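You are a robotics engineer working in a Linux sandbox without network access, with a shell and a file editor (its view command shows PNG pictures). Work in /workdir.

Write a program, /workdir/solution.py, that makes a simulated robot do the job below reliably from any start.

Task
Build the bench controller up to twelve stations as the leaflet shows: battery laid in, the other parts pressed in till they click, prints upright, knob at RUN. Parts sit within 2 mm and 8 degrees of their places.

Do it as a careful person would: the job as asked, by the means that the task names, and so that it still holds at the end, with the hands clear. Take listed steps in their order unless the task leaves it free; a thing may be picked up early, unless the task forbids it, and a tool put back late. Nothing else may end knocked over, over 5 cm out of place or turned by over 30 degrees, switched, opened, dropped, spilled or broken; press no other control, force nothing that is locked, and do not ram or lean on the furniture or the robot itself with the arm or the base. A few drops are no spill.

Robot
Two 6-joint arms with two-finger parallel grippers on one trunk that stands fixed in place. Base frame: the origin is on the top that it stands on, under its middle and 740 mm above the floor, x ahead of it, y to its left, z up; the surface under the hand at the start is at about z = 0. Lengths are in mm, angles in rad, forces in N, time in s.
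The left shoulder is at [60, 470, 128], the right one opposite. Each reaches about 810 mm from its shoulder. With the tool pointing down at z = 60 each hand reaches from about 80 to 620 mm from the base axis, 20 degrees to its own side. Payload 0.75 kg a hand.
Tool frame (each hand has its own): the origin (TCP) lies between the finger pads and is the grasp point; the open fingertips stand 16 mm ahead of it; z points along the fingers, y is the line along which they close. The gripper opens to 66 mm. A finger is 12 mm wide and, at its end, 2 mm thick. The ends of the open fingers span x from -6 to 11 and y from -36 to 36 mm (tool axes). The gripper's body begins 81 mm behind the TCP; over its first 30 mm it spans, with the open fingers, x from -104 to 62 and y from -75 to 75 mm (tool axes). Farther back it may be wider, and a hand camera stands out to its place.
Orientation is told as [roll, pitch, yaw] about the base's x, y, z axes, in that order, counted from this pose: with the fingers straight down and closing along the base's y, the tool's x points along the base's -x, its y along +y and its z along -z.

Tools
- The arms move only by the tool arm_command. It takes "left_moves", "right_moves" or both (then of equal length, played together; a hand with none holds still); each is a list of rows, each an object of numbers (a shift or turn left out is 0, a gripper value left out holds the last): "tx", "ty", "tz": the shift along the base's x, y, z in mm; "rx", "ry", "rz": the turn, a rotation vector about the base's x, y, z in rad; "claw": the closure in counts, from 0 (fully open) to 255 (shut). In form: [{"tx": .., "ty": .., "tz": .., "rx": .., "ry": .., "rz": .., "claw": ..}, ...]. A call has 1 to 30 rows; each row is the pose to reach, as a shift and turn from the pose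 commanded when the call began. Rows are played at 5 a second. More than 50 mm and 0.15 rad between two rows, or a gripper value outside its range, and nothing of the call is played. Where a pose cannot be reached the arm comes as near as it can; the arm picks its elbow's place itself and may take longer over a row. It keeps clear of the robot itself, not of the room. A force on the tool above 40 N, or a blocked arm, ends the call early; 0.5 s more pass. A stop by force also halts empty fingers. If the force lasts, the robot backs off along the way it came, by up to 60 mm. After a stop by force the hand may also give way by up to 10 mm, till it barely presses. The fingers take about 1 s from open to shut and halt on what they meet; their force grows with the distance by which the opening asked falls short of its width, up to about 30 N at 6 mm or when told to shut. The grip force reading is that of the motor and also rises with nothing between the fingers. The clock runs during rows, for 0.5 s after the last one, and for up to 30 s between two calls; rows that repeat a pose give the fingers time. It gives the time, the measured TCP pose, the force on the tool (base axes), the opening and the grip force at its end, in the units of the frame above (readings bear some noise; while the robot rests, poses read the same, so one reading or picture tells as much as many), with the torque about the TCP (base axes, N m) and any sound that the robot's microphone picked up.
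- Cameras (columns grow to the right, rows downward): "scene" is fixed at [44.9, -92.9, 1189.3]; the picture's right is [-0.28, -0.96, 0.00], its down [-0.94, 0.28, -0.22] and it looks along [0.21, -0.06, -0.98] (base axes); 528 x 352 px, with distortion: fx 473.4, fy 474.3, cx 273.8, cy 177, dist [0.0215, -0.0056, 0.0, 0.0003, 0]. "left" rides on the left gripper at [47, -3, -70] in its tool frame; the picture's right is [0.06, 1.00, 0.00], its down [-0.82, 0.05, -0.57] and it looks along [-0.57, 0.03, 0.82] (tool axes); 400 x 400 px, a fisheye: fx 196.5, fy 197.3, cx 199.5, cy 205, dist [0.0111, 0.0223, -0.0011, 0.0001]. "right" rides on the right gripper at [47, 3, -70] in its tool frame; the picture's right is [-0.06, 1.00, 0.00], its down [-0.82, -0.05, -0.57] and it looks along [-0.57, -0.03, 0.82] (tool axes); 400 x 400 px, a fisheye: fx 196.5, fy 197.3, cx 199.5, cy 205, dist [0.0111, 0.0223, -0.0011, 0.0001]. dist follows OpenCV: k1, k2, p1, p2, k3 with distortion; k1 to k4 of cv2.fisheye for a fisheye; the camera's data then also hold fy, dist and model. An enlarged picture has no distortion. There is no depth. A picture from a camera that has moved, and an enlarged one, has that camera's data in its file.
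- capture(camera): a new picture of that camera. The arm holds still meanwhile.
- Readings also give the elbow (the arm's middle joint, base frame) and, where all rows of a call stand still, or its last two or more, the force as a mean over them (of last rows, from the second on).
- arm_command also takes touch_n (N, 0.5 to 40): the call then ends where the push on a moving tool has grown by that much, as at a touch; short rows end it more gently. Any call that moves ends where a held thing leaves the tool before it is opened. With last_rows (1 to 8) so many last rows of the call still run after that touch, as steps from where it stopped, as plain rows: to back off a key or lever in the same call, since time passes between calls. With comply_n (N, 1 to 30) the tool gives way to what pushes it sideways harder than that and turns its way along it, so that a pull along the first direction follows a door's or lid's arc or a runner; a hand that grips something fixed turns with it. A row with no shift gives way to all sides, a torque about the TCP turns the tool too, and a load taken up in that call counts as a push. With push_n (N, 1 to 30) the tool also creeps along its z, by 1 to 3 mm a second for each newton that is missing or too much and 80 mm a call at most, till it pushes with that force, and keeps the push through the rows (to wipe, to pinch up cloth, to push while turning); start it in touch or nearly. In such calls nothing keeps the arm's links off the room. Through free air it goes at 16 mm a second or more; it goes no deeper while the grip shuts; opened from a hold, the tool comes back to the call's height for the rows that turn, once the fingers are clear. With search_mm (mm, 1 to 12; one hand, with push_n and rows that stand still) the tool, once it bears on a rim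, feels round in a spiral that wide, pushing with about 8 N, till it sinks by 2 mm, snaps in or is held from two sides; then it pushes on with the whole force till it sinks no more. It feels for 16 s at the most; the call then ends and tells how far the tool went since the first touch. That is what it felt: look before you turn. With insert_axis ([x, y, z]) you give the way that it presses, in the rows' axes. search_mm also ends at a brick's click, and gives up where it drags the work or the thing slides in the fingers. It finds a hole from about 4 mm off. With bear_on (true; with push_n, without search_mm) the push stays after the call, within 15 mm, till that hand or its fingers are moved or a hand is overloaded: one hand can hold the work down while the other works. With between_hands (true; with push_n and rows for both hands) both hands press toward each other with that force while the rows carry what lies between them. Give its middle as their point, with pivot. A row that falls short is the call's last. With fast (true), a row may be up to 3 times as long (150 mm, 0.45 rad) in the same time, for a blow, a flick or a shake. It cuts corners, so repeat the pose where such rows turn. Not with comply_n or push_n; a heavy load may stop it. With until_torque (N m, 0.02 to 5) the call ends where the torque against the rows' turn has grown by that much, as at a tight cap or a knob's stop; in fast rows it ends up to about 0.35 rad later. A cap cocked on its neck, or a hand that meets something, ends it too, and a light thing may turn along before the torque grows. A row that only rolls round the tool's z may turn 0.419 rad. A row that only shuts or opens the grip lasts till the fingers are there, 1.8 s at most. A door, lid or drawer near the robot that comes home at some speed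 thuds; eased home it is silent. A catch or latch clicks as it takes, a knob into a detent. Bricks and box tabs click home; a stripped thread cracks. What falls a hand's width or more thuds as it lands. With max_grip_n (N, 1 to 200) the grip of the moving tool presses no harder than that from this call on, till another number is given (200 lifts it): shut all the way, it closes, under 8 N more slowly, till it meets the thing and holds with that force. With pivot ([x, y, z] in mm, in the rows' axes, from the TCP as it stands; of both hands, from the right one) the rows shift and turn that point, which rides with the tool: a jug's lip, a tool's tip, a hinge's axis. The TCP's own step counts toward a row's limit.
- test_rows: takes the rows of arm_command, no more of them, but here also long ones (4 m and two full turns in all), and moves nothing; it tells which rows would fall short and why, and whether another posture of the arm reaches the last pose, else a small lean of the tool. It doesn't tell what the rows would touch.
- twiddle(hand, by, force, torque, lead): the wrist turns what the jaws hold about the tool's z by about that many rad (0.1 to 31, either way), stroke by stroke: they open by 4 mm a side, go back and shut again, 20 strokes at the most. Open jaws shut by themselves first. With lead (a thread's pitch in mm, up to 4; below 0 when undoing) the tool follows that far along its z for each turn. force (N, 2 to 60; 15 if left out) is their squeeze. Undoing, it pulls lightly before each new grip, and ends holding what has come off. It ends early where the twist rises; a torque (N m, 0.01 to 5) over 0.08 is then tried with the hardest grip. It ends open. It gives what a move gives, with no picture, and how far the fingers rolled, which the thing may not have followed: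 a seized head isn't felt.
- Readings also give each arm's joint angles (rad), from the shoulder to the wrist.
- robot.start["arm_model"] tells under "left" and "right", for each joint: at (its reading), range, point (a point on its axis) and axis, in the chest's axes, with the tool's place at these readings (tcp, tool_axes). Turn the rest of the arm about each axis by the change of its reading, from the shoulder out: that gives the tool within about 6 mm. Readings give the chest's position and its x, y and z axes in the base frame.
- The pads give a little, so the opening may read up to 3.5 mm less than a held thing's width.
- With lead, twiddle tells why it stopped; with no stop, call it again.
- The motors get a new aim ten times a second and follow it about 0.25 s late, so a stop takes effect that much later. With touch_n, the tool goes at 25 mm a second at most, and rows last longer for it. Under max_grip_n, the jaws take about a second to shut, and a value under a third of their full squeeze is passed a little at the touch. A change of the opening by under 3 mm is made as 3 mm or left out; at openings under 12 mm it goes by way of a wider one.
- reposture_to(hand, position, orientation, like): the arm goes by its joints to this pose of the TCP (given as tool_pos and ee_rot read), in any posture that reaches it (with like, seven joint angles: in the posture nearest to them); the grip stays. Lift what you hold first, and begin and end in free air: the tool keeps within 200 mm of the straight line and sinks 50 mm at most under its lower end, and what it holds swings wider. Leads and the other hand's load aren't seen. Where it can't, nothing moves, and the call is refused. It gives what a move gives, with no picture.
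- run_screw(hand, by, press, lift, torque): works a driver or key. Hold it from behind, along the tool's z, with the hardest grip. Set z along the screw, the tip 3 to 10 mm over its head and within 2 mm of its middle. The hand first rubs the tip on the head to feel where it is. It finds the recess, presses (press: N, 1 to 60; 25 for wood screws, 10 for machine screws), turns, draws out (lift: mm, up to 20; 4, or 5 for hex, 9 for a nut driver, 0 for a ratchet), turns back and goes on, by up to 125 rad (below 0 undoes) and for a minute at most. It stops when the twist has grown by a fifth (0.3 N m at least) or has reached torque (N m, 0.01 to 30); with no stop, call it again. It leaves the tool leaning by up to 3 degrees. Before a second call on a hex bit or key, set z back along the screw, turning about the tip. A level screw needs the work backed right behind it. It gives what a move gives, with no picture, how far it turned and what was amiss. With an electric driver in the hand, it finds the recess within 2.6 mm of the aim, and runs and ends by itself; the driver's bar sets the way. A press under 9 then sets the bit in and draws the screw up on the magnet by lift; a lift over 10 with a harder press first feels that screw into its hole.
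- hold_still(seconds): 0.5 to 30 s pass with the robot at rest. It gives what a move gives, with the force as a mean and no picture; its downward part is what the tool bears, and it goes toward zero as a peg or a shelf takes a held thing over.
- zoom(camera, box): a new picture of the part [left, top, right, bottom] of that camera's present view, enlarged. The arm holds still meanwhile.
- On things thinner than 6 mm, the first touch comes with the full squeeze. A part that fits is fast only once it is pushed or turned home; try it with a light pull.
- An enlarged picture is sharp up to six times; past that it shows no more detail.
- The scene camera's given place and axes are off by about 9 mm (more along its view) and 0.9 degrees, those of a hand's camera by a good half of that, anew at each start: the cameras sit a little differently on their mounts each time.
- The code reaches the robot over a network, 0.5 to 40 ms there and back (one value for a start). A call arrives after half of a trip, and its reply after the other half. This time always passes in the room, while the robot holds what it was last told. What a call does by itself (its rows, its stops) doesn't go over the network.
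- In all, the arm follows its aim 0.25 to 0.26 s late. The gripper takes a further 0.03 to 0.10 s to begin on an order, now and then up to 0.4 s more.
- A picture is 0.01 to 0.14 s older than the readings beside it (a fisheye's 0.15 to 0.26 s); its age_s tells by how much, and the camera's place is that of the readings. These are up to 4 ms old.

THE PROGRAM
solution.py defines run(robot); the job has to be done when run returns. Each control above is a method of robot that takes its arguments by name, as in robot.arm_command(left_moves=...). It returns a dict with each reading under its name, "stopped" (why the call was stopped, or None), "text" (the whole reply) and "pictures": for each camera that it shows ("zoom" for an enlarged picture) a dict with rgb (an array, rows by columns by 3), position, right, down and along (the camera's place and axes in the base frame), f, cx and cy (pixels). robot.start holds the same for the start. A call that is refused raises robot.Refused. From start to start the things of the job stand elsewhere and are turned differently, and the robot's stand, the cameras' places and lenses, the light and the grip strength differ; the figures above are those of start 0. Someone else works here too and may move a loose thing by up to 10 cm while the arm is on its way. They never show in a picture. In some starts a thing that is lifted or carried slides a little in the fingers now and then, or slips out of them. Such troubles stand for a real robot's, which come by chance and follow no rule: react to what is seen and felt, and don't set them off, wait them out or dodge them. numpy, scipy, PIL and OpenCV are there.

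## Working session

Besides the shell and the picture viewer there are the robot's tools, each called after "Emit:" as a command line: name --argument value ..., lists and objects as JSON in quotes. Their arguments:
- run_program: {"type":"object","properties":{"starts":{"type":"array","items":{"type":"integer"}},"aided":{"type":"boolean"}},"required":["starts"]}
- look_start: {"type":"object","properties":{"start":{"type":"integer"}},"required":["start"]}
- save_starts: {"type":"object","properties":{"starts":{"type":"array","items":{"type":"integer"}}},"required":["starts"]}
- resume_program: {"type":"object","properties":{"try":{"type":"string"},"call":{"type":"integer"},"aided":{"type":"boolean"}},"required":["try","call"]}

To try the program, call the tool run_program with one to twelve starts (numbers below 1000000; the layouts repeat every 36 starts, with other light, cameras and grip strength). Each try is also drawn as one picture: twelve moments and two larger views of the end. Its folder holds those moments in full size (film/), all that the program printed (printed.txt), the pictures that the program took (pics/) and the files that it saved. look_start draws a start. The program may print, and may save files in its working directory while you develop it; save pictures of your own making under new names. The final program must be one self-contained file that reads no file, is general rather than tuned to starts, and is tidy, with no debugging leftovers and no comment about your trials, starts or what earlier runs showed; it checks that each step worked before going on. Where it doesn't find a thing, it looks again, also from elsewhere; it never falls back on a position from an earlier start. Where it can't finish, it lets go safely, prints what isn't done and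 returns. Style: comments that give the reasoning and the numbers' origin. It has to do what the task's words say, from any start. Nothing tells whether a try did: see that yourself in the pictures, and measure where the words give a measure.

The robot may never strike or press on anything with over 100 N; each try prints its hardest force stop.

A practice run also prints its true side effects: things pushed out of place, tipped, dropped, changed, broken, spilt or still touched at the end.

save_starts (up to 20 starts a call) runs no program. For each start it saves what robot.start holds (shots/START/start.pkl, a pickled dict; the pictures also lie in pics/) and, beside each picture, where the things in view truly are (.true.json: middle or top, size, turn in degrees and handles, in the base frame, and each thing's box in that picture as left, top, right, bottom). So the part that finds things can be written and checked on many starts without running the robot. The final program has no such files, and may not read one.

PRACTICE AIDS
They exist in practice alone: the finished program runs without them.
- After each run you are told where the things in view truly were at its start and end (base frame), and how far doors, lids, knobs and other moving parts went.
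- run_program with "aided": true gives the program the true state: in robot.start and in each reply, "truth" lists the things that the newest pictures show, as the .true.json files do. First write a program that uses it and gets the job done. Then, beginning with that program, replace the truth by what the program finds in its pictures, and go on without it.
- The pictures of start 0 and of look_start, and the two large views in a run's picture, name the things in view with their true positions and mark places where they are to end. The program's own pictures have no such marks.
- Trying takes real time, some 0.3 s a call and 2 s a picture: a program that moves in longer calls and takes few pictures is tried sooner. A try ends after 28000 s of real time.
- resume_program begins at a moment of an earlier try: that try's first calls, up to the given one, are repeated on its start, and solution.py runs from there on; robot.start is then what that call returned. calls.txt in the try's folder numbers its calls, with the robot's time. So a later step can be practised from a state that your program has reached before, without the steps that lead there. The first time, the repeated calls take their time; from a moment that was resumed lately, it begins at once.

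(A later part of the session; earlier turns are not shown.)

```bash
cd /workdir && cat src/40_gripper.py src/45_room.py src/50_arm.py src/55_calibration.py
```

```text
# ---------------------------------------------------------------------------------------------
# The gripper. Here its frame has the origin midway between the fingertips, 16 mm ahead of the
# TCP, since the fingers toe in and grip with their ends.
# ---------------------------------------------------------------------------------------------

TIP_AHEAD = 16.0
FULL_OPENING = 66.0
DOWN = np.diag([-1.0, 1.0, -1.0])  # the tool's axes at roll, pitch and yaw 0


def finger_solids(opening, length=60.0):
    """The two wedges, as fitted to their outlines in the hand cameras."""
    def ring(side, back):
        near, far = 5.1 + 0.215 * back, -5.1 - 0.337 * back
        inner, outer = opening / 2 + 0.08 + 0.096 * back, opening / 2 + 1.5 + 0.437 * back
        return level(rect((near + far) / 2, side * (inner + outer) / 2, near - far, outer - inner), -back)
    return [Solid(ring(side, length), ring(side, 0)) for side in (-1, 1)]


def find_fingers(picture, opening):
    """The gripper's pose in a picture whose camera pose is given in the gripper's own frame."""
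    shape = Shape(finger_solids(opening, 36), spacing=1.5)
    shape.sharp[:] = False  # black on black: only the outlines show, and not those of the cut ends
    shape.contrast[:] = unit(DARKER)
    shape.tag = np.where(shape.axis[:, 2] < -35, 'cut', '')
    hold = stiffness([4, 4, 4, 0.006, 0.006, 0.006], inv(picture.camera))  # the mount's stated errors
    fits = [fit_edges(picture, shape, pose(shift), hold, 24, covered=['cut'], prior=np.eye(4))
            for shift in [(0, 0, 0), (6, 0, 0), (-6, 0, 0), (0, 6, 0), (0, -6, 0)]]
    return max(fits, key=lambda fit: fit.support)


# ---------------------------------------------------------------------------------------------
# Keeping clear: the hand is a cloud of points and all else is boxes.
# ---------------------------------------------------------------------------------------------

def box_points(low, high, spacing):
    """A grid of points on a box's faces."""
    axes = [np.linspace(a, b, math.ceil((b - a) / spacing) + 1) for a, b in zip(low, high)]
    grid = np.array(list(itertools.product(*axes)))
    return grid[((grid == low) | (grid == high)).any(1)]


# The gripper's body within its stated bounds, as the other hand's camera shows it: the rail, the
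# camera, the bracket opposite, and the motors up to the wrist.
BODY_POINTS = np.vstack([box_points(low, high, 26) for low, high in [
    ((-26, -75, -123), (24, 75, -97)), ((35, -18, -108), (59, 18, -86)),
    ((-107, -44, -152), (-55, 44, -110)), ((-45, -38, -250), (33, 38, -150))]])
# One shut finger's inner and outer face; it tapers over its last 54 mm, and its carriage is 58 mm wide.
FINGER_POINTS = np.array([
    (side * min(5.1 + taper * back, 29), y, -back) for back in (0, 3, 6, 10, 14, 19, 25, 32, 42, 54, 68, 84)
    for y, taper in ((0.096 * back, 0.337), (1.5 + 0.437 * min(back, 54), 0.215)) for side in (-1, 0, 1)])


def finger_points(opening):
    one = FINGER_POINTS + EY * opening / 2
    return np.vstack([one, one * [1, -1, 1]])


def box(T, corners, padding=0.0):
    """An obstacle: the box around corners that are given in the frame T, padded all round."""
    low, high = np.min(corners, 0), np.max(corners, 0)
    return inv(T @ pose((low + high) / 2)), (high - low) / 2, padding


class Room:
    """The obstacles at one moment; the bench itself is the plane z = 0."""

    def __init__(self, boxes):
        self.frames, self.halves, self.paddings = map(np.array, zip(*boxes))

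    def distances(self, points, which=slice(None)):
        frames = self.frames[which]
        out = np.abs(frames[:, :3, :3] @ points.T + frames[:, :3, 3:]) - self.halves[which, :, None]
        return (np.sqrt((np.maximum(out, 0) ** 2).sum(1)) + np.minimum(out.max(1), 0)
                - self.paddings[which, None])

    def clearance(self, points):
        """The least distance of the points from the boxes, told up to 30 mm."""
        middle = points.mean(0, keepdims=True)
        near = self.distances(middle)[:, 0] < np.linalg.norm(points - middle, axis=1).max() + 30
        return self.distances(points, near).min(initial=30)

    def hides(self, points, eye, grow=0.0):
        """Which points lie in or behind a box, grown by that much, as seen from the eye."""
        hidden = np.zeros(len(points), bool)
        for frame, half in zip(self.frames, self.halves + grow):
            start = apply(frame, points)
            way = apply(frame, eye) - start + 1e-9
            a, b = (-half - start) / way, (half - start) / way
            hidden |= np.minimum(a, b).max(1, initial=0) < np.maximum(a, b).min(1, initial=1)
        return hidden


def column(T, radius, low, high, padding=0.0):
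    """An eight-sided obstacle round the z axis of T, as four crossed boxes."""
    return [box(T @ pose(R=turn(EZ * k * 45 * DEG)), [(-radius, -0.41 * radius, low), (radius, 0.41 * radius, high)],
                padding) for k in range(4)]


def fixture_boxes(shoulders):
    """The camera mast, whose boom leans back by 17 degrees, and the arms' feet and motors."""
    mast = pose(np.mean(shoulders, 0) * [1, 1, 0] - EX * 60)
    boxes = [*column(mast, 53, 0, 70),
             box(mast @ pose(EZ * 70, turn(EY * -17 * DEG)), [(-25, -25, 0), (25, 25, 600)], 10)]
    for shoulder in shoulders:  # the robot won't bring a hand within about 97 mm of an arm's axis
        foot = pose(shoulder * [1, 1, 0])
        boxes += column(foot, 103, 0, 20) + column(foot, 70, 0, 165, 24)
    return boxes


def housing_boxes(housing, leaflet, hollow):
    """The housing on its board, and what stands behind it.

    Its thin walls could pass between the hand's points, so it is hollow only for reaching in.
    """
    solids = [prism(rect(0, 0, *HOUSING_SIZE), 0, 52 if hollow else RIM_Z), prism(rect(0, 0, 342, 240), 0, 15),
              prism(rect(88, 58, 6, 6), 0, 88)]
    if hollow:  # the walls, the terminals' ledge and the cover's posts
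        solids += [*HOUSING.screens, prism(rect(34, -83, 208, 23), 0, 64)]
        solids += [prism(rect(x, y, 7, 7), 0, 80) for x in (-70, 138.5) for y in (-104, -1)]
    # A carton and a spool are kept in the bench's back corners; each is given 15 mm all round.
    solids.append(prism(rect(472, 368, 160, 125), 0, 80))
    return ([box(housing, solid.corners) for solid in solids] + column(housing @ pose((-515, 372, 0)), 80, 0, 105)
            + [box(housing @ leaflet, [(-212, 0, -150), (212, 310, 0)], 4)])


# ---------------------------------------------------------------------------------------------
# An arm. Its links and joint ranges are those of robot.start['arm_model']. The six joints are
# waist, shoulder, elbow, forearm roll, wrist pitch and tool roll.
# ---------------------------------------------------------------------------------------------

UPPER_ARM, FOREARM, HAND = np.array([59.55, 0, 300]), 300.0, 199.8
TCP_TO_GRIPPER = pose((3.1, 0, TIP_AHEAD))  # the fingers' ends span x from -6 to 11
# The ranges less room for corrections. The elbow keeps 7 mm short of full stretch, and the wrist
# off its singularity at pitch 0.
JOINTS_LOW = np.array([-2.2, -1.2, 0.5, -2.3, 0.2, -2.9])
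JOINTS_HIGH = np.array([2.2, 1.16, 2.9, 2.3, 2.08, 2.9])
# Measured in small steps: friction holds a joint till its aim is this far ahead (the low end of
# what was seen, so that corrections don't overshoot), and gravity shifts that band by SAG.
FRICTION_LAG = np.array([2, 11, 5, 2, 3, 3]) * 1e-3
SAG = np.array([0, 6, 3, 0, 8, 0]) * 1e-3
# N mm a rad, from how the torque read at each joint grows with its distance from its aim.
JOINT_STIFFNESS = np.array([43, 265, 227, 78, 50, 10]) * 1e3
PARKED = np.array([0, -0.5, 1.9, 0, 1.74, 0])  # the tool points down at about (280, +-470, 260)


class Setback(Exception):
    """A step did not go as planned; the work goes on from a new look."""


class Arm:
    def __init__(self, robot, side):
        self.robot, self.side, self.sign = robot, side, 1 if side == 'left' else -1
        self.shoulder = np.array([60.0, 470 * self.sign, 128])
        self.offsets, self.stand = np.zeros(6), np.eye(4)  # its errors, see Calibration
        self.heading = np.zeros(6)  # the way that each joint last went
        self.sounds, self.awkward = '', []  # what was heard, and postures in which a step failed
        self.part, self.grasp = None, None  # what it holds, and the gripper's pose in that part's frame
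        self.read(robot.start)
        self.aim, self.swaying = self.q - SAG, False
        self.lens = robot.start['pictures'][side]
        self.stated_mount = inv(self.links(self.q)[0] @ TCP_TO_GRIPPER) @ stated_camera(self.lens)
        self.mount, self.bench_colour = self.stated_mount, None

    def links(self, q):
        """The TCP's pose, and a point and the direction of each joint's axis."""
        upper = turn(EZ * q[0]) @ turn(EY * q[1])
        fore = upper @ turn(EY * q[2])
        rolled = fore @ turn(EZ * q[3])
        hand = rolled @ turn(EY * q[4]) @ turn(EZ * q[5])
        elbow = self.shoulder + upper @ UPPER_ARM
        wrist = elbow + fore[:, 2] * FOREARM
        return (pose(wrist + hand[:, 2] * HAND, hand),
                np.array([self.shoulder, self.shoulder, elbow, wrist, wrist, wrist]),
                np.array([EZ, upper[:, 1], upper[:, 1], fore[:, 2], rolled[:, 1], hand[:, 2]]))

    def jacobian(self, q, point):
        """Shift and turn (base axes) of a point that rides on the hand, for each joint."""
        _, points, axes = self.links(q)
        return np.c_[np.cross(axes, point - points), axes].T

    def gripper(self, q=None):
        """Where the gripper truly is at these joint readings, or now."""
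        return self.stand @ self.links((self.q if q is None else q) + self.offsets)[0] @ TCP_TO_GRIPPER

    def solve(self, gripper, leeway=0.0):
        """The joint readings that put the gripper there, elbow up; None if it can't be reached."""
        gripper = inv(self.stand) @ gripper
        R = gripper[:3, :3]
        x, y, z = gripper[:3, 3] - R @ (TCP_TO_GRIPPER[:3, 3] + EZ * HAND) - self.shoulder
        upper, span = math.hypot(*UPPER_ARM), math.hypot(x, y, z)
        if not 20 < span < upper + FOREARM:
            return None
        slope, waist = math.atan2(math.hypot(x, y), z), math.atan2(y, x)
        shoulder = (slope - math.acos((upper ** 2 + span ** 2 - FOREARM ** 2) / (2 * upper * span))
                    - math.atan2(UPPER_ARM[0], UPPER_ARM[2]))
        fore = slope + math.acos((FOREARM ** 2 + span ** 2 - upper ** 2) / (2 * FOREARM * span))
        M = (turn(EZ * waist) @ turn(EY * fore)).T @ R
        q = np.array([waist, shoulder, fore - shoulder, math.atan2(M[1, 2], M[0, 2]),
                      math.atan2(math.hypot(M[0, 2], M[1, 2]), M[2, 2]),
                      math.atan2(M[2, 1], -M[2, 0])]) - self.offsets
        return q if ((q > JOINTS_LOW - leeway) & (q < JOINTS_HIGH + leeway)).all() else None

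    def refine(self, tcp):
        """The joints are read to 1 mrad only; this brings them in line with the finer TCP pose."""
        now = self.links(self.q)[0]
        weight = np.array([1, 1, 1, 200, 200, 200])
        J = self.jacobian(self.q, now[:3, 3]) * weight[:, None]
        self.q = self.q + np.linalg.solve(J.T @ J + 400 * np.eye(6), J.T @ (gap(now, tcp) * weight))

    def read(self, reply):
        mirror = np.array([-self.sign, 1, 1, -self.sign, 1, -self.sign])
        self.q = np.array(reply[f'{self.side}_joint angles'])[[0, 1, 3, 4, 5, 6]] * mirror
        roll, pitch, yaw = reply[f'{self.side}_ee_rot']
        self.refine(pose(reply[f'{self.side}_tool_pos'],
                         turn(EZ * yaw) @ turn(EY * pitch) @ turn(EX * roll) @ DOWN))
        self.opening, self.reply = reply[f'{self.side}_grip_width'], reply
        self.sounds += reply.get('heard') or ''

    def play(self, aims, opening=None):
        """Sends joint aims as rows, 20 to a call so that a row's turn stays under half a turn."""
        for first in range(0, len(aims), 20):
            start, part = self.links(self.aim)[0], aims[first:first + 20]
            rows = [dict(zip(('tx', 'ty', 'tz', 'rx', 'ry', 'rz'), gap(start, self.links(q)[0]).tolist()))
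                    for q in part]
            if opening is not None:
                rows[0]['claw'] = round(255 * (1 - min(max(opening / FULL_OPENING, 0), 1)))
            try:
                self.read(self.robot.arm_command(**{f'{self.side}_moves': rows}))
            except self.robot.Refused as refusal:
                raise Setback(f'a move was refused: {refusal}') from refusal
            self.aim, self.swaying = part[-1], True
            if self.reply['stopped'] or 'out of reach' in self.reply['text']:
                self.aim, self.heading = self.q - SAG, np.zeros(6)
                return False
        return True

    def between(self, a, b, stride=44.0):
        """Evenly spaced joint values after a and up to b, within a row's 50 mm and 0.15 rad."""
        count = 1
        while True:
            qs = np.linspace(a, b, count + 1)
            poses = [self.links(q)[0] for q in qs]
            moves = np.linalg.norm(np.reshape(list(map(gap, poses, poses[1:])), (-1, 2, 3)), axis=2)
            excess = (moves / [stride, 0.14]).max()
            if excess <= 1:
                return list(qs[1:])
            count = math.ceil(count * excess)

    def move(self, path, stride=44.0, opening=None, trust=0.7):
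        """Goes through free air by these joint readings, aiming ahead by what friction takes."""
        aims, last = [self.aim], self.q
        for q in path:
            self.heading = np.where(np.abs(q - last) > 0.0015 + FRICTION_LAG / 8, np.sign(q - last), self.heading)
            aims += self.between(aims[-1], q - SAG + FRICTION_LAG * self.heading, stride)
            last = q
        if len(aims) > 2:  # the soft arm overshoots unless it eases in
            aims.insert(-1, 0.2 * aims[-2] + 0.8 * aims[-1])
        if not self.play(aims[1:], opening):
            if 'held thing' not in self.reply['text']:
                self.awkward.append(last)
            raise Setback((self.reply['stopped'] or f'the {self.side} arm fell short').split(';')[0])
        # The robot doesn't tell its aim, so that is reckoned anew from where the arm came to rest.
        # Each aim errs by some 2 mrad by chance, which is why one move isn't trusted in full.
        self.aim = self.aim + trust * (self.q - last)

    def settle(self, gripper, within=(0.7, 1.5, 0.025), tries=8):
        """Corrects the gripper's pose till it is within so many mm across, mm in height and rad."""
        for _ in range(tries):
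            miss = gap(self.gripper(), gripper)
            if (np.array([math.hypot(*miss[:2]), abs(miss[2]), np.linalg.norm(miss[3:])]) < within).all():
                return
            if self.push() > 12:  # more than friction feigns: it bears on something
                return
            self.move([self.reach(gripper)], trust=0.6)

    def reach(self, gripper):
        q = self.solve(gripper, leeway=0.05)
        if q is None:
            raise Setback(f'out of the {self.side} arm\'s reach')
        return q

    def straight(self, gripper, stride=20.0, **options):
        """Moves the fingertips along a straight line."""
        start = self.gripper()
        way = gap(start, gripper)
        shares = np.linspace(0, 1, math.ceil(np.linalg.norm(way[:3]) / stride) + 1)[1:]
        self.move([self.reach(pose(start[:3, 3] + s * way[:3], turn(s * way[3:]) @ start[:3, :3]))
                   for s in shares], **options)

    def lifted(self, q, height, slant=0.0):
        """Joint readings with the fingertips that much higher; at full stretch the hand leans out.

        With a slant of 1, the lowest 14 mm of that way lie about along the fingers.
        """
        G = self.gripper(q)
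        G[:3, 3] += [*(-slant * min(height, 14) * G[:2, 2]), height]
        outward = unit(np.cross(G[:3, 3] - self.shoulder, EZ))
        for lean in sorted(np.linspace(-0.7, 0.7, 141), key=abs):
            higher = self.solve(pose(G[:3, 3], turn(outward * lean) @ G[:3, :3]), leeway=0.05)
            # Long moves are less exact, so high up the elbow is kept more bent.
            if higher is not None and np.abs(higher - q).max() < 1.2 and higher[2] > min(0.4 + height / 400, 0.7):
                return higher
        return q

    def glide(self, q, heights, slant=0.0):
        """Moves the fingertips up or down, through these heights over their place at q."""
        self.move([self.lifted(q, height, slant) for height in heights])

    def rise(self):
        self.glide(self.q, (4, 10, 19, 31, 45))

    def lean(self, rest, force):
        """Aims beyond `rest` by what each joint gives under that force, to push straight down."""
        tips = (self.links(self.q)[0] @ TCP_TO_GRIPPER)[:3, 3]
        return self.play(self.between(self.aim, rest - force * self.jacobian(self.q, tips)[2] / JOINT_STIFFNESS))

    def push(self):
        """How hard the hand bears down."""
        return self.reply[f'{self.side}_contact_force'][2]

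    def has_clicked(self):
        """Whether a part was heard to snap home, and not to pop out again."""
        return self.sounds.count('snap') > self.sounds.count('pop')

    def reluctance(self, q):
        """A cost that steers away from postures in which steps have failed, and bars them after three."""
        failures = sum(max(0, 1 - np.linalg.norm((q - bad) * [4, 4, 4, 1, 1, 0.5])) for bad in self.awkward)
        return 6 * failures ** 2 if failures < 2.4 else math.inf

    def is_parked(self):
        return np.abs(self.q - PARKED)[:3].max() < 0.1

    def camera(self, q=None):
        return self.gripper(q) @ self.mount

    def set_fingers(self, opening):
        if not self.play([self.aim], opening):  # a stop by force halts the fingers and takes the push off
            self.play([self.aim], opening)

    def rest(self, seconds):
        self.read(self.robot.hold_still(seconds=seconds))
        self.swaying = False

    def look(self, point, radius):
        """An enlarged picture of the ball around a point; the lens is close to equidistant."""
        ray = apply(inv(self.camera()), point)
        f, size = self.lens['f'], self.lens['rgb'].shape[0]
        centre = [self.lens['cx'], self.lens['cy']] + unit(ray[:2]) * f * math.acos(unit(ray)[2])
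        half = np.clip(f * math.atan2(radius, np.linalg.norm(ray)), size / 12, 0.42 * size)
        centre = np.clip(centre, half + 20, size - half - 20)
        return self.zoom([*(centre - half), *(centre + half)])

    def zoom(self, box):
        if self.swaying:  # a picture is up to 0.26 s older than the readings that go with it
            self.rest(0.5)
        reply = self.robot.zoom(camera=self.side, box=[float(v) for v in box])
        data, self.sounds = reply['pictures']['zoom'], self.sounds + (reply.get('heard') or '')
        self.refine(stated_camera(data) @ inv(TCP_TO_GRIPPER @ self.stated_mount))
        return Picture(data, self.camera(), self.bench_colour)

    def look_wide(self):
        return self.zoom(np.array([0.08, 0.08, 0.92, 0.92]) * self.lens['rgb'].shape[0])

    def fingers(self):
        """The fingers as they stand in the camera's way."""
        return [(solid, self.gripper()) for solid in finger_solids(self.opening, 75)]

    def sees(self, q, points, room, margin):
        """Which points its camera shows well at q with the fingers open, with so many mm to spare."""
        camera = self.camera(q)
        rays = unit(points - camera[:3, 3])
        # Enlarged pictures reach 52 degrees from the lens's axis, and flat views tell little.
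        seen = (rays @ camera[:3, 2] > math.cos((46 - margin / 5) * DEG)) & (rays[:, 2] < -0.6)
        for solid in finger_solids(FULL_OPENING, 75):  # three times nearer, so a third of the margin
            seen[seen] = ~solid.hides(apply(inv(self.gripper(q)), points[seen]), self.mount[:3, 3], margin / 3)
        seen[seen] = ~room.hides(points[seen], camera[:3, 3], margin * 0.7)
        return seen

    def load_pose(self):
        return self.gripper() @ inv(self.grasp)


class Calibration:
    """Solves for both arms' joint offsets and camera mounts, and for the housing's place.

    The fingertips lie millimetres and degrees from where they are read, but a constant offset
    at each joint accounts for that to about 0.5 mm. Every sighting of the housing, which stands
    still, tells of the offsets, and every sighting of the fingers tells of the mount.
    """

    # Spreads of the unknowns. For each arm: the offsets, the wrist's being the larger, the
    # mount's stated errors, and a shift and tilt of the whole arm.
    # Then the housing, which stands level on the bench.
    SPREADS = np.array(([0.012] * 3 + [0.04] * 3 + [5] * 3 + [0.008] * 3
                        + [5, 5, 1.5, 0.004, 0.004, 0.001]) * 2
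                       + [30, 30, 0.3, 0.001, 0.001, 0.1])

    def __init__(self, arms, housing):
        self.arms, self.sightings, self.x = arms, [], np.zeros(42)
        self.first = self.housing = pose(housing[:3, 3] * [1, 1, 0], turn(EZ * rotvec(housing)[2]))

    def add(self, arm, picture, fit, of_fingers=False):
        seen = inv(picture.camera) @ fit.T
        # On top of the picture's own errors, the readings are good to 0.2 mm and 1 mrad.
        play = np.linalg.inv(stiffness([0.2] * 3 + [0.001] * 3, seen))
        covariance = 2 * np.linalg.inv(fit.information + 1e-3 * np.eye(6)) + play @ play.T
        if of_fingers:  # their shape is too roughly known to tell how the camera is turned
            covariance += np.diag([0, 0, 0, 0.01, 0.01, 0.01]) ** 2
        weight = np.linalg.inv(np.linalg.cholesky(covariance))
        self.sightings.append((arm, None if of_fingers else arm.q, seen, weight))
        for _ in range(10):
            if self.improve() < 0.003:
                break

    def improve(self):
        """One Gauss-Newton step, in which sightings that disagree with the rest count less."""
        normal, pull = np.diag(self.SPREADS ** -2), -self.x / self.SPREADS ** 2
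        for arm, q, seen, weight in self.sightings:
            J, at = np.zeros((6, 42)), 18 * self.arms.index(arm)
            J[:, at + 6:at + 12] = stiffness(np.ones(6), inv(seen))
            if q is None:
                miss = unstep(inv(arm.mount @ seen))
            else:
                T = arm.gripper(q) @ arm.mount @ seen
                miss = unstep(inv(T) @ self.housing)
                J[:, at:at + 6] = np.kron(np.eye(2), T[:3, :3].T) @ arm.jacobian(q + arm.offsets, T[:3, 3])
                J[:, at + 12:at + 18] = stiffness(np.ones(6), inv(T) @ pose(arm.shoulder))
                J[:, 36:] = -np.eye(6)
            J, miss = weight @ J, weight @ miss
            share = min(1, 4 / max(np.linalg.norm(miss), 1e-9))
            normal, pull = normal + share * J.T @ J, pull + share * J.T @ miss
        change = np.linalg.solve(normal, pull)
        self.x = self.x + change
        for arm, x in zip(self.arms, self.x[:36].reshape(2, 18)):
            arm.offsets, arm.mount = x[:6], arm.stated_mount @ step(x[6:12])
            arm.stand = pose(arm.shoulder) @ step(x[12:]) @ pose(-arm.shoulder)
        self.housing = self.first @ step(self.x[36:])
        return np.abs(change / self.SPREADS).max()
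```

```bash
cd /workdir && cat src/60_bench.py src/65_scout.py
```

```text
# ---------------------------------------------------------------------------------------------
# Getting about. One arm works at a time, while the other is parked.
# ---------------------------------------------------------------------------------------------

# Places of the housing to look at, from how far, and with what lean of the tool in degrees.
CALIBRATION_VIEWS = [(0, 0, 220, 0), (0, 0, 150, 25), (-60, -60, 100, 0), (40, 40, 110, 35),
                     (60, -60, 100, 20), (-80, 40, 120, 40), (0, -40, 90, 0), (0, 0, 130, 30)]


def effort(a, b):
    """Roughly the seconds that a move between two sets of joint values takes."""
    return np.linalg.norm((a - b) * [2.2, 2.2, 2, 1.4, 1.4, 1.4])


def leaning(lean, spacing):
    """The tool's axes at a lean, for all bearings and rolls so many degrees apart."""
    return [turn(turn(EZ * bearing * DEG) @ EX * lean * DEG) @ turn(EZ * roll * DEG) @ DOWN
            for bearing in range(0, 360 if lean else 1, spacing) for roll in range(0, 360, spacing)]


class Bench:
    """The two arms, what is known of the things around them, and moving and looking among these."""

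    def __init__(self, robot):
        self.robot = robot
        self.arms = [Arm(robot, 'left'), Arm(robot, 'right')]
        self.calibration, self.parts = None, []
        self.shunned = []  # places where a part could not be put down
        self.leaflet = pose(EY * 190, turn(EX * LEAFLET_SLOPE))  # taken as close till it is seen

    @property
    def housing(self):
        return self.calibration.housing

    def room(self, without=None, hollow=False):
        boxes = fixture_boxes([apply(arm.stand, arm.shoulder) for arm in self.arms])
        if self.calibration:
            boxes += housing_boxes(self.housing, self.leaflet, hollow)
        return Room(boxes + [box(place, solid.corners) for solid, place in self.part_solids(without)])

    def part_solids(self, without=None):
        return [(solid, part.T) for part in self.parts if part is not without for solid in part.kind.shape.solids]

    def blockers(self, arm, picture, point, radius, without=None):
        """What hides some of the ball around a point in the arm's picture."""
        solids = arm.fingers() + self.part_solids(without) + [(solid, self.housing) for solid in HOUSING.screens]
        return [(solid, place) for solid, place in solids
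                if solid.hides(apply(inv(place), [point]), apply(inv(place), picture.camera[:3, 3]), radius)[0]]

    @staticmethod
    def leeway(arm, q, room, hand):
        """How far the hand (points in the gripper's frame) and the forearm are from anything."""
        points, (_, joints, _) = apply(arm.gripper(q), hand), arm.links(q)
        forearm = room.distances(np.linspace(joints[2], joints[3], 8)).min() - 35
        return min(room.clearance(points), points[:, 2].min(), forearm)

    def route(self, arm, goal, room, hand):
        """The lowest of some ways to the goal that is clear; None if none is."""
        def ways():
            yield []
            for a, b in sorted(itertools.product((20, 70, 120, 180), repeat=2), key=sum):
                yield [arm.lifted(start, a), arm.lifted(goal, b)]
            for a, b in itertools.product((120, 30), repeat=2):
                yield [arm.lifted(start, a), *[np.r_[q[0], PARKED[1:5], q[5]] for q in (start, goal)],
                       arm.lifted(goal, b)]

        def is_clear(q, margin):
            tips = arm.gripper(q)[:3, 3]  # the given ends may be nearer to things than the margin
            return self.leeway(arm, q, room, hand) > min(
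                margin, *[free - 3 + margin * np.linalg.norm((tips - end)[:2]) / 150 for end, free in ends])

        start = arm.q
        ends = [(arm.gripper(q)[:3, 3], self.leeway(arm, q, room, hand)) for q in (start, goal)]
        for margin in (22, 11):  # the arm cuts corners by up to a centimetre
            for way in ways():
                stops = [start, *way, goal]
                if all(is_clear(q, margin) for a, b in zip(stops, stops[1:]) for q in arm.between(a, b, 25)):
                    return stops[1:]
        return None

    def travel(self, arm, goal, opening=FULL_OPENING):
        """Goes to these joint readings with what it holds, or else with the fingers so far open."""
        for other in self.arms:
            if other is not arm and not other.is_parked():
                self.park(other)
        hand = [BODY_POINTS, finger_points(arm.opening if arm.part else opening)]
        if arm.part:
            hand.append(apply(inv(arm.grasp), arm.part.hull))
        way = self.route(arm, goal, self.room(arm.part), np.vstack(hand))
        if way is None:
            arm.awkward.append(goal)
            raise Setback(f'no clear way for the {arm.side} arm')
        arm.move(way, opening=None if arm.part else opening)

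    def park(self, arm):
        goal = np.r_[PARKED[:5], np.clip(arm.q[5], -1.5, 1.5)]
        way = self.route(arm, goal, self.room(), np.vstack([BODY_POINTS, finger_points(arm.opening)]))
        arm.move(way or [arm.lifted(arm.q, 120), np.r_[arm.q[0], goal[1:]], goal])

    def viewpoints(self, arm, point, distance, leans, without=None):
        """Joint readings at which the tool points at a place from that far and the camera sees it."""
        room, options = self.room(without), []
        hand = np.vstack([BODY_POINTS, finger_points(FULL_OPENING)])
        for lean in leans:
            for R in leaning(lean, 45):
                q = arm.solve(pose(point - R[:, 2] * distance, R))
                if q is not None:
                    options.append((effort(arm.q, q) + 0.02 * abs(lean - leans[0]) + 2 * arm.reluctance(q), q))
        for _, q in sorted(options, key=lambda option: option[0]):
            eye = arm.camera(q)[:3, 3]
            if (self.leeway(arm, q, room, hand) > 25
                    and not room.hides([point + unit(eye - point) * 22], eye, grow=6)[0]):
                yield q

    def overlook(self, arm, point, distance, places):
        """Goes to the viewpoint for a point from which most of these places show; False if none."""
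        room = self.room()
        options = list(itertools.islice(self.viewpoints(arm, point, distance, (0, 20, 35, 50)), 30))
        if options:
            self.travel(arm, max(options, key=lambda q: math.sqrt(arm.sees(q, places, room, 14).sum())
                                 - 0.5 * effort(arm.q, q)))
        return bool(options)

    def first_sight(self):
        """The housing's rough pose by the scene camera or, if an arm hides it there, by a hand's."""
        data = self.robot.capture(camera='scene')['pictures']['scene']
        fit = find_housing(Picture(data, stated_camera(data)))
        for height, arm in itertools.product((260, 200), self.arms):
            if fit.support < 0.33:  # a wrong fit finds a fifth of the edges at most
                across = turn(EX * -arm.sign * 30 * DEG) @ turn(EZ * -arm.sign * 90 * DEG) @ DOWN
                self.travel(arm, arm.reach(pose((330, 0.7 * height * arm.sign, height), across)))
                fit = find_housing(arm.look_wide(), arm.fingers())
                note('lookout', arm, fit.edges and fit.edges.picture, fit)
        if fit.support < 0.33:
            raise Setback('the housing was not found')
        return fit.T

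    def sight_housing(self, arm, point, radius, reach):
        """Looks at the housing around a point and adds that to the calibration, if it shows well."""
        picture, blockers = arm.look(point, radius), arm.fingers()
        hold, scale = stiffness([20] * 3 + [0.1] * 3), picture.scale_at(point)
        rough = fit_edges(picture, HOUSING_OUTLINE, self.housing, hold, reach * scale, blockers)
        fit = fit_edges(picture, HOUSING, rough.T, hold, 2.5 * scale, blockers)
        if fit.support < 0.6:
            fit = fit_edges(picture, HOUSING, find_housing(picture, blockers).T, hold, 3, blockers)
        note('housing', arm, picture, fit)
        if fit.support < 0.6 or fit.count < 120:
            return False
        self.calibration.add(arm, picture, fit)
        return True

    def sight_fingers(self, arm):
        picture = arm.zoom((100, 130, 300, 330))
        picture.camera = arm.mount
        arm.bench_colour = np.percentile(picture.rgb.reshape(-1, 3), 75, axis=0)
        fit = find_fingers(picture, arm.opening)
        note('fingers', arm, picture, fit)
        if fit.support > 0.8:
            self.calibration.add(arm, picture, fit, of_fingers=True)
        return fit.support > 0.8

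    def calibrate_arm(self, arm):
        found = 0
        for x, roll in itertools.product((330, 430), (0, 1, 2, -1, -2)):  # till bare bench is behind them
            if found < 2:
                self.travel(arm, arm.reach(pose((x, 470 * arm.sign, 110), turn(EZ * roll) @ DOWN)))
                found += self.sight_fingers(arm)
        postures = []
        for x, y, distance, lean in CALIBRATION_VIEWS * 2:
            point = apply(self.housing, (x, y, RIM_Z))
            options = list(itertools.islice(self.viewpoints(arm, point, distance, (lean, lean + 20)), 40))
            if options:  # the more the postures differ, the better the joints' errors are told apart
                self.travel(arm, max(options, key=lambda q: min([np.linalg.norm(q - p) for p in postures], default=0)
                                     - 0.2 * effort(arm.q, q)))
                if self.sight_housing(arm, point, 0.56 * (distance + 90), reach=30 if len(postures) < 2 else 8):
                    postures.append(arm.q)
            if len(postures) == len(CALIBRATION_VIEWS):
                break
        if len(postures) < 3:
            raise Setback(f'the {arm.side} camera does not show the housing well enough')

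    def get_ready(self):
        """Calibrates both arms on the housing and finds the leaflet."""
        # The hand that is further over on its own side goes first, out of the other's way.
        for arm in sorted(self.arms, key=lambda arm: -arm.sign * arm.gripper()[1, 3]):
            self.park(arm)
        self.calibration, views = Calibration(self.arms, self.first_sight()), []
        for arm in self.arms:
            self.calibrate_arm(arm)
            before_leaflet = apply(self.housing, box_points((-240, 170, 60), (240, 200, 100), 20))
            self.overlook(arm, before_leaflet.mean(0), 240, before_leaflet)
            views.append((arm.look_wide(), arm.fingers()))
            note('leaflet', arm, views[-1][0])
        self.leaflet = find_leaflet(views, self.housing)


# ---------------------------------------------------------------------------------------------
# Finding the loose parts with the hand cameras.
# ---------------------------------------------------------------------------------------------

class Lost(Setback):
    """A part has to be looked for, beginning at the point."""

    def __init__(self, text, point):
        super().__init__(text)
        self.point = point


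class Part:
    """A part that has been seen; socket is where it has been fitted, if it has."""

    def __init__(self, kind, T, doubt=12):
        self.kind, self.socket = kind, None
        self.hull = box_points(kind.shape.corners.min(0), kind.shape.corners.max(0), 12)
        self.put(T, doubt)

    def put(self, T, doubt=12):
        """It has just come to lie within so many mm of there, so earlier pictures no longer count."""
        self.T, self.doubt, self.guesses, self.views, self.lead = T, doubt, [T], [], 0.0

    @property
    def middle(self):
        return apply(self.T, self.kind.shape.middle)

    def same(self, A, B):
        """Whether two poses are one way of lying."""
        shape, columns = self.kind.shape, [2] if self.kind.is_round else [0, 1, 2]
        return (np.linalg.norm(apply(A, shape.middle) - apply(B, shape.middle)) < 5
                and np.abs(A[:3, columns] - B[:3, columns]).max() < 0.3)

    def weigh(self, picture, blockers):
        """Takes the pose that best explains all its pictures; returns the fit in this new one.

        Several ways of lying can look alike from one side; lead is the best one's margin.
        """
        self.views = self.views[-3:] + [(picture, blockers)]
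        found = find_part(picture, self.kind, self.middle * [1, 1, 0], self.doubt, blockers)
        tried, ranking = [], []
        for T in [fit.T for fit in found[:5]] + self.guesses:
            if not any(self.same(T, other) for other in tried):
                tried.append(T)
                fits = [fit_lying(view, self.kind, T, hiding) for view, hiding in self.views]
                ranking.append((sum(map(evidence, fits)), fits[-1]))
        ranking.sort(key=lambda entry: -entry[0])
        score, best = ranking[0]
        self.lead = score - max([s for s, fit in ranking if not self.same(fit.T, best.T)], default=0)
        self.T, self.doubt, self.guesses = best.T, 6, [fit.T for _, fit in ranking[:5]]
        return best


class Scout:
    """Searches the bench for parts and keeps the bench's list of them up to date."""

    KINDS = [COVER, BATTERY, LINK, CAP, FUSE, GREEN_BLOCK, MODULE, KNOB, WHITE_BLOCK]

    def __init__(self, bench):
        self.bench = bench

    def missing(self):
        """The kinds of which fewer are known than the job takes."""
        return [kind for kind in self.KINDS if sum(part.kind is kind for part in self.bench.parts)
                < sum(socket.kind is kind for socket in JOB)]

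    def in_range(self, points):
        """Which points are in reach on the bench, which is 1.4 m wide with the housing in its middle."""
        x, y, _ = apply(inv(self.bench.housing), points).T
        reach = np.min([np.linalg.norm(points - arm.shoulder, axis=1) for arm in self.bench.arms], 0)
        return (np.abs(x) < 650) & (y < 330) & (points[:, 0] > 0) & (reach < 720)

    def arms_for(self, point):
        """The arms, the better placed first; changing arms takes time, so the one at work is favoured."""
        return sorted(self.bench.arms, key=lambda arm: np.linalg.norm(point - arm.shoulder) + 150 * arm.is_parked())

    def survey(self, distance, start, radius=math.inf):
        """Scans the bench around start from that far, till nothing is missing or all of it is seen."""
        bench = self.bench
        cells = level(np.array(list(itertools.product(range(10, 720, 25), range(-825, 826, 25)))), 10)
        cells = cells[self.in_range(cells) & (bench.room().distances(cells).min(0) > 12)
                      & (np.linalg.norm((cells - start)[:, :2], axis=1) < radius)]
        while len(cells) and self.missing():
            # Next comes the place with the most unseen bench around it, and not far to go.
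            apart = np.linalg.norm(cells[:, None] - cells, axis=2)
            start = cells[np.argmax(np.sqrt((apart < 0.7 * distance).sum(1)) - np.linalg.norm(cells - start, axis=1) / 90)]
            try:
                nearby = cells[np.linalg.norm(cells - start, axis=1) < 1.5 * distance]
                arm = next((arm for arm in self.arms_for(start) if bench.overlook(arm, start, distance, nearby)), None)
                unseen = self.sweep(arm, cells) if arm else cells
            except Setback as setback:
                print(f'Passing over a view: {setback}.')
                unseen = cells
            cells = unseen if len(unseen) < len(cells) else cells[np.linalg.norm(cells - start, axis=1) > 55]

    def sweep(self, arm, cells):
        """Scans all the cells that show from where the arm is; returns the others."""
        left = arm.sees(arm.q, cells, self.bench.room(), 14)
        unseen, radius = cells[~left], 0.55 * arm.camera()[2, 3]
        while left.any():
            todo = cells[left]
            point = todo[(np.linalg.norm(todo[:, None] - todo, axis=2) < radius).sum(1).argmax()]
            picture = self.scan(arm, point, radius)
            left &= ~picture.holds(picture.pixels(cells), 16) & (cells != point).any(1)
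        return unseen

    def scan(self, arm, point, radius):
        """Takes a wide picture around a point, and a close one of each new spot of a part's colour."""
        picture = arm.look(point, radius)
        plane, count = pose((*point[:2], 10)), round(1.8 * radius)
        view, inside = top_view(picture, plane, (2 * count, 2 * count), 0.5)
        across = np.arange(count) * 2 + 1 - count
        grid = apply(plane, np.dstack([*np.meshgrid(across, across), np.zeros((count, count))]))
        inside[inside] = self.in_range(grid[inside])

        def bare():
            seen = inside.copy()
            seen[inside] = arm.sees(arm.q, grid[inside], self.bench.room(), 5)
            return seen

        seen = bare()
        if seen.sum() > 2000:
            arm.bench_colour = picture.bench = np.percentile(view[seen], 70, axis=0)
        note('scan', arm, picture, point=point, radius=radius)
        for kind in self.KINDS:
            # Any part may have been moved here, but the white one has too many lookalikes to try them all.
            if kind is not WHITE_BLOCK or kind in self.missing():
                for spot in spots(view, seen, picture.bench, kind):
                    if seen[spot] and self.identify(arm, kind, grid[spot]):
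                        seen = bare()
        return picture

    def identify(self, arm, kind, point):
        """Adds the part that lies at this point, if one of that colour does."""
        reach = 8 + 0.25 * kind.shape.radius
        radius = kind.shape.radius + reach
        picture = arm.look(point, radius + 10)
        blockers = self.bench.blockers(arm, picture, point, radius)
        rivals = [Part(k, pose(point * [1, 1, 0]) @ k.rests[0], reach)
                  for k in ([MODULE, KNOB] if kind is MODULE else [kind])]
        fit, part = max(((part.weigh(picture, blockers), part) for part in rivals),
                        key=lambda entry: evidence(entry[0]))
        is_new = shows(fit, part.kind) and self.bench.room().clearance(part.middle[None]) > 3
        note('identify', arm, picture, fit, name=part.kind.name, point=point, ok=is_new, lead=part.lead, ev=evidence(fit))
        if is_new:
            self.bench.parts.append(part)
        return is_new

    def check(self, arm, part):
        """Looks at a known part from where the arm is; False if it doesn't show there."""
        point, radius = part.middle, part.kind.shape.radius + part.doubt + 2
        picture = arm.look(point, radius + 8)
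        trial = copy.copy(part)
        fit = trial.weigh(picture, self.bench.blockers(arm, picture, point, radius, part))
        note('check', arm, picture, fit, name=part.kind.name, point=point, ok=shows(fit, part.kind), lead=trial.lead, ev=evidence(fit))
        if not shows(fit, part.kind):
            return False
        vars(part).update(vars(trial))
        return True

    def examine(self, part):
        """Looks at a part from as new a side as can be reached; it is lost if it doesn't show twice."""
        point = part.middle
        sides = [unit(view.camera[:3, 3] - point) for view, _ in part.views]

        def merit(arm, q):
            side = unit(arm.camera(q)[:3, 3] - point)
            return (min([np.linalg.norm(side - s) for s in sides] + [0.9]) - 2 * max(0.62 - side[2], 0)
                    - 0.1 * effort(arm.q, q) - arm.reluctance(q))

        misses = 0
        for arm, distance in itertools.product(self.arms_for(point), (55, 100, 160)):
            options = list(self.bench.viewpoints(arm, point, distance + part.kind.shape.radius, (0, 20, 40), part))
            if options and misses < 2:
                self.bench.travel(arm, max(options, key=lambda q: merit(arm, q)))
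                if self.check(arm, part):
                    return
                sides.append(unit(arm.camera()[:3, 3] - point))
                misses += 1
        self.bench.parts.remove(part)
        raise Lost(f'the {part.kind.name} is not where it was', point)
```

```bash
cd /workdir && cat src/70_plan.py src/75_slide.py src/90_run.py
```

```text
# ---------------------------------------------------------------------------------------------
# Planning. A part that lies on its side, or beyond the reach of the arm that can fit it, is put
# down on a free spot and gripped anew. The cheapest chain of such carries is searched for.
# ---------------------------------------------------------------------------------------------

HANDY = 370  # how far from its shoulder's axis an arm can lean its hand all ways
HOVER = 50  # the height from which a hand comes straight down on a part or a socket


class Grasp:
    """A way to hold a part: T is the gripper's pose in the part's frame, and width what it grips."""

    def __init__(self, T, width, cost):
        self.T, self.width, self.cost = T, width, cost


def grasps(kind):
    """Each grip from all round.

    With 28 steps a part is stood up by leaning the hand 4/7 of a quarter turn toward its camera
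    and then 3/7 toward its bulky side, which both just clear the bench.
    """
    for (point, axis, width, cost), sign, k in itertools.product(kind.grips, (1, -1), range(28)):
        top = EZ - axis * axis[2]
        z = turn(axis * k * 2 * math.pi / 28) @ (-EZ if top.any() else EX)
        # A leaning fingertip dips by its corner, so it is set that much higher.
        T = pose(point + top * 2.5 * math.hypot(*z[:2]), np.c_[np.cross(sign * axis, z), sign * axis, z])
        fingers = apply(T, finger_points(width + 0.5))
        if not any(solid.contains(fingers).any() for solid in kind.shape.solids):
            yield Grasp(T, width, cost)


class Carry:
    """One arm takes a part and lets it go at the target pose; `fits` if that is in its socket."""

    def __init__(self, part, arm, grasp, target, fits):
        self.part, self.arm, self.grasp, self.target, self.fits = part, arm, grasp, target, fits


class Planner:
    """Plans for one part, with all else standing as it does now."""

    REGRIP_COST = 3.0

    def __init__(self, bench, part):
        self.bench, self.part, self.holds = bench, part, list(itertools.product(bench.arms, grasps(part.kind)))
        self.room, self.inside = bench.room(part), bench.room(part, hollow=True)

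    def opening(self, grasp, T, fitting=False):
        """A cost for how tight it is around the fingers at pose T, and how far they should open."""
        options = []
        for spare in (8, 5) if fitting else (18, 12, 7, 3):
            opening = np.clip(grasp.width + spare, 15, FULL_OPENING)  # under 12 mm they go by way of a wider one
            fingers = apply(T @ grasp.T, finger_points(opening))
            free = min((self.inside if T[2, 3] > 45 else self.room).clearance(fingers), fingers[:, 2].min())
            options.append((0.6 * max(4 - free, 0) + 60 / spare ** 2 if free > 0 else math.inf, opening))
            if free > 4:
                break
        return min(options)

    def rate(self, arm, grasp, T, fitting=False):
        """The cost of holding the part so at pose T; infinite if that can't be done."""
        G = T @ grasp.T
        tilt = math.acos(np.clip(-G[2, 2], -1, 1))
        q = arm.solve(G) if tilt < (45 if fitting else 60) * DEG else None
        if q is None or arm.solve(raised(G, 25 if fitting else 8)) is None:
            return math.inf
        body = min(self.bench.leeway(arm, q, self.room, BODY_POINTS),
                   self.room.clearance(apply(raised(G, HOVER), BODY_POINTS)))
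        if body < 4:
            return math.inf
        # A nearly stretched elbow or a nearly straight wrist makes the arm clumsy.
        return (grasp.cost + arm.reluctance(q) + (9 if fitting else 1) * tilt ** 2 + 10 * G[2, 1] ** 2
                + 0.1 * max(22 - body, 0) + (10 if fitting else 4) * max(0.8 - q[2], 0) + 6 * max(0.55 - q[4], 0)
                + 20 * max(0.1 - min(*(q - JOINTS_LOW), *(JOINTS_HIGH - q)), 0)
                + self.opening(grasp, T, fitting)[0])

    def costs(self, poses, fitting=False):
        """The cost of each hold (columns) at each pose (rows)."""
        return np.reshape([self.rate(*hold, T, fitting) for T in poses for hold in self.holds], (-1, len(self.holds)))

    def free_spots(self, shared):
        """Roomy places on the bench: two that are handy for each arm, and so many that both reach."""
        cells = level(np.mgrid[70:581:15, -690:691:15].reshape(2, -1).T, 12)
        free = self.room.distances(cells).min(0) - self.part.kind.shape.radius
        for spot in self.bench.shunned:
            free = np.minimum(free, np.linalg.norm(cells - spot, axis=1) - 60)
        usable = (free > 15) & (np.abs(apply(inv(self.bench.housing), cells)[:, 0]) < 560)
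        cells, spots = cells[usable] * [1, 1, 0], []
        appeal = np.minimum(free[usable], 70) - 0.02 * np.linalg.norm(cells - self.part.middle, axis=1)
        left, right = (np.linalg.norm((cells - arm.shoulder)[:, :2], axis=1) for arm in self.bench.arms)
        for count, drawback in ((shared, 0.5 * np.maximum(left, right)),
                                (2, 0.3 * np.abs(left - HANDY)), (2, 0.3 * np.abs(right - HANDY))):
            merit = appeal - drawback
            for _ in range(min(count, len(cells))):
                spots.append(cells[merit.argmax()])
                merit[np.linalg.norm(cells - spots[-1], axis=1) < 270 / count] = -math.inf
        return spots

    @staticmethod
    def stages(spots, rests):
        return [pose(spot, turn(EZ * yaw * DEG)) @ rest for spot in spots for rest in rests for yaw in range(0, 360, 30)]

    def cheapest(self, total, targets, seats=0):
        """The carry with the least total cost, or None; the first so many targets are in the socket."""
        if math.isinf(total.min(initial=math.inf)):
            return None
        target, hold = np.unravel_index(total.argmin(), total.shape)
        trace('plan cost %.1f' % total.min())
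        return Carry(self.part, *self.holds[hold], targets[target], fits=target < seats)

    def plan(self, socket):
        """The first carry on the cheapest way into the socket; None if there is no way."""
        kind, seat = self.part.kind, self.bench.housing @ socket.place
        seats = [seat @ pose(R=turn(EZ * yaw * DEG)) for yaw in range(0, 360 if kind.is_round else 1, 30)]
        take, fit = self.costs([self.part.T]), self.costs(seats, fitting=True)
        if math.isinf(take.min()):
            return None
        spots, targets, put = self.free_spots(shared=5), seats, self.costs([])
        # More stopovers are weighed only while the best way so far is a poor one. A round part
        # would roll off if it were laid on its side.
        for rests, good_enough in (([], 5), (kind.rests[:1], 25), ([] if kind.is_round else kind.rests[1:], 0)):
            stages = self.stages(spots, rests)
            targets, put, onward = targets + stages, np.vstack([put, self.costs(stages)]), fit
            for _ in range(3):
                from_stage = (put + onward.min(0)).min(1, keepdims=True)
                onward = np.vstack([fit, put + self.REGRIP_COST + from_stage])
            if (take + onward).min() < good_enough:
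                break
        return self.cheapest(take + onward, targets, len(seats))

    def set_aside(self):
        """A carry to any free spot, with the same side up as now; None if there is none."""
        rest = max(self.part.kind.rests, key=lambda rest: rest[2, :3] @ self.part.T[2, :3])
        stages = self.stages(self.free_spots(shared=2), [rest])
        return self.cheapest(self.costs([self.part.T]) + self.costs(stages), stages)

    def way_out(self):
        """A function that tells for places how far (mm) the part has to slide to lie handy and in the open."""
        cells = level(np.mgrid[0:700:10, -800:800:10].reshape(2, -1).T, 12)
        free, radius = self.room.distances(cells).min(0), self.part.kind.shape.radius
        reach = np.min([np.linalg.norm((cells - arm.shoulder)[:, :2], axis=1) for arm in self.bench.arms], 0)
        field = np.where((free > radius + 15) & (np.abs(reach - HANDY) < 190), 0, 1e4).reshape(70, 160)
        toll = np.interp(free / radius, [0.2, 0.5, 1], [200, 15, 10]).reshape(70, 160)  # narrows count longer
        for _ in range(60):
            field = np.minimum(field, ndimage.minimum_filter(field, 3) + toll)
        return lambda places: ndimage.map_coordinates(field, (places[:, :2] / 10 + [0, 80]).T, order=1, mode='nearest')

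    def shove(self):
        """A push with shut fingertips that gets the part out of a tight place.

        It returns an arm and its joint readings at every 10 mm of the push, or None.
        """
        bench, middle, hull = self.bench, self.part.middle * [1, 1, 0], apply(self.part.T, self.part.hull)
        hand, crowded, way_out = np.vstack([BODY_POINTS, finger_points(0)]), bench.room(), self.way_out()
        attitudes = [(lean, R) for lean in (0, 15, 25, 32, 40, 48) for R in leaning(lean, 15)]
        best_merit, best, tightest = -math.inf, None, min(self.room.clearance(hull), 4) - 1
        for angle in range(0, 360, 15):
            way = bench.housing[:3, :3] @ turn(EZ * angle * DEG) @ EX
            shifts = itertools.takewhile(lambda shift: self.room.clearance(hull + shift) > tightest,
                                         np.outer(range(0, 81, 10), way))
            gains = way_out(middle[None]) - way_out(middle + list(shifts))
            if max(gains) < 12:
                continue
            # The fingers come down 18 mm behind the part, so their first 10 mm move nothing.
            behind, gains = middle + way * (((hull - middle) @ way).min() - 18) + EZ * 12, [0, *gains]
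            for arm, (lean, R), aside in itertools.product(bench.arms, attitudes, (0, -9, 9)):
                path, free, start = [], 12, behind + np.array([-way[1], way[0], 0]) * aside
                for k, gain in enumerate(gains):
                    q = arm.solve(pose(start + way * 10 * k, R))
                    free = 0 if q is None else min(free, bench.leeway(arm, q, self.room if k else crowded, hand))
                    ease = 4 * free - 0.4 * lean - 3 * abs(aside)  # pushed off its middle, it mostly turns
                    if free < 2 or max(gains) + ease < best_merit:
                        break
                    path = [*path, q]
                    merit = gain + ease - 10 * arm.reluctance(path[0])
                    if gain > 12 and merit > best_merit:
                        best_merit, best = merit, (arm, path)
        return best
# ---------------------------------------------------------------------------------------------
# Handling the parts.
# ---------------------------------------------------------------------------------------------

def silhouette(picture, solids):
    """The mask of (solid, pose) pairs in a picture."""
    mask = np.zeros(picture.rgb.shape[:2], np.uint8)
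    for solid, place in solids:
        pixels = np.clip(picture.pixels(apply(place, solid.corners)), -9999, 9999)
        cv2.fillConvexPoly(mask, cv2.convexHull(pixels.astype(np.int32)), 1)
    return mask


def fine_detail(picture):
    """A picture's lines and prints, evened out for light and contrast; 0.1 keeps the grain down."""
    tone = np.sqrt(picture.rgb.mean(2) + 5)
    detail = cv2.GaussianBlur(tone, (0, 0), 1.5) - cv2.GaussianBlur(tone, (0, 0), 3.5)
    return detail / np.sqrt(cv2.GaussianBlur(detail ** 2, (0, 0), 8) + 0.1 ** 2)


class SlideWatch:
    """Measures how a part sits in the fingers before it is lifted, and tells later if that has changed."""

    def __init__(self, arm):
        self.arm, self.shape = arm, arm.part.kind.shape
        self.middle = apply(inv(arm.grasp), self.shape.middle)
        picture = self.look()
        # It still stands flat, so only its place along the pads and a slight twist are in doubt.
        fit = max((self.fit(picture, [1, 0.4, 0.2, 0.001, 0.001, 0.02], reach, shift)
                   for reach, shift in ((2, 0), (2, 3), (2, -3), (5, 0))), key=lambda fit: fit.support)
        note('learn', arm, picture, fit, name=arm.part.kind.name, grasp=arm.grasp); trace('learn %.2f' % fit.support, unstep(inv(arm.gripper()) @ fit.T @ arm.grasp) / [1, 1, 1, DEG, DEG, DEG])
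        if fit.support < 0.42:  # a right fit finds over half of the edges, a wrong one a third at most
            raise Setback(f'the {arm.part.kind.name} sits askew in the fingers')
        arm.grasp, self.support = inv(fit.T) @ arm.gripper(), fit.support
        body, rim = silhouette(picture, [(solid, fit.T) for solid in self.shape.solids]), np.ones((11, 11), np.uint8)
        self.marks = fine_detail(picture) * (cv2.erode(body, rim) > cv2.dilate(silhouette(picture, arm.fingers()), rim))

    def look(self):
        return self.arm.look(apply(self.arm.gripper(), self.middle), 1.1 * self.shape.radius + 10)

    def fit(self, picture, sigmas, reach, shift=0.0):
        G, T = self.arm.gripper(), self.arm.load_pose()
        along_pads = unit(np.cross(G[:3, 1], EZ))
        frame = pose(G[:3, 3], np.c_[along_pads, np.cross(EZ, along_pads), EZ])
        return fit_edges(picture, self.shape, pose(along_pads * shift) @ T, stiffness(sigmas, inv(frame) @ T),
                         reach * picture.scale_at(G[:3, 3]), self.arm.fingers())

    def has_slid(self):
        """Dark parts lose their edges over the housing and plain ones have few marks, so either will do."""
        picture = self.look()
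        fit = self.fit(picture, [0.05, 0.05, 0.05, 0.001, 0.001, 0.002], 0.6)
        match = cv2.matchTemplate(np.pad(fine_detail(picture), 24), self.marks, cv2.TM_CCORR)
        shift = np.linalg.norm(np.array(cv2.minMaxLoc(match)[3]) - 24) / picture.scale_at(self.arm.gripper()[:3, 3])
        note('held', self.arm, picture, fit, name=self.arm.part.kind.name, grasp=self.arm.grasp); trace('held %.2f shift %.2f' % (fit.support / max(self.support, .01), shift))
        return fit.support < 0.68 * self.support and shift > 0.6  # the pads give by up to 0.5 mm


def run(robot):
    builder = Builder(Bench(robot))
    try:
        builder.build()
    except Setback as setback:
        print(f'Cannot go on: {setback}.')
    builder.withdraw()
    undone = ', '.join(socket.name for socket in builder.undone())
    print(f'Not done: {undone}.' if undone else 'All parts are fitted.')
```

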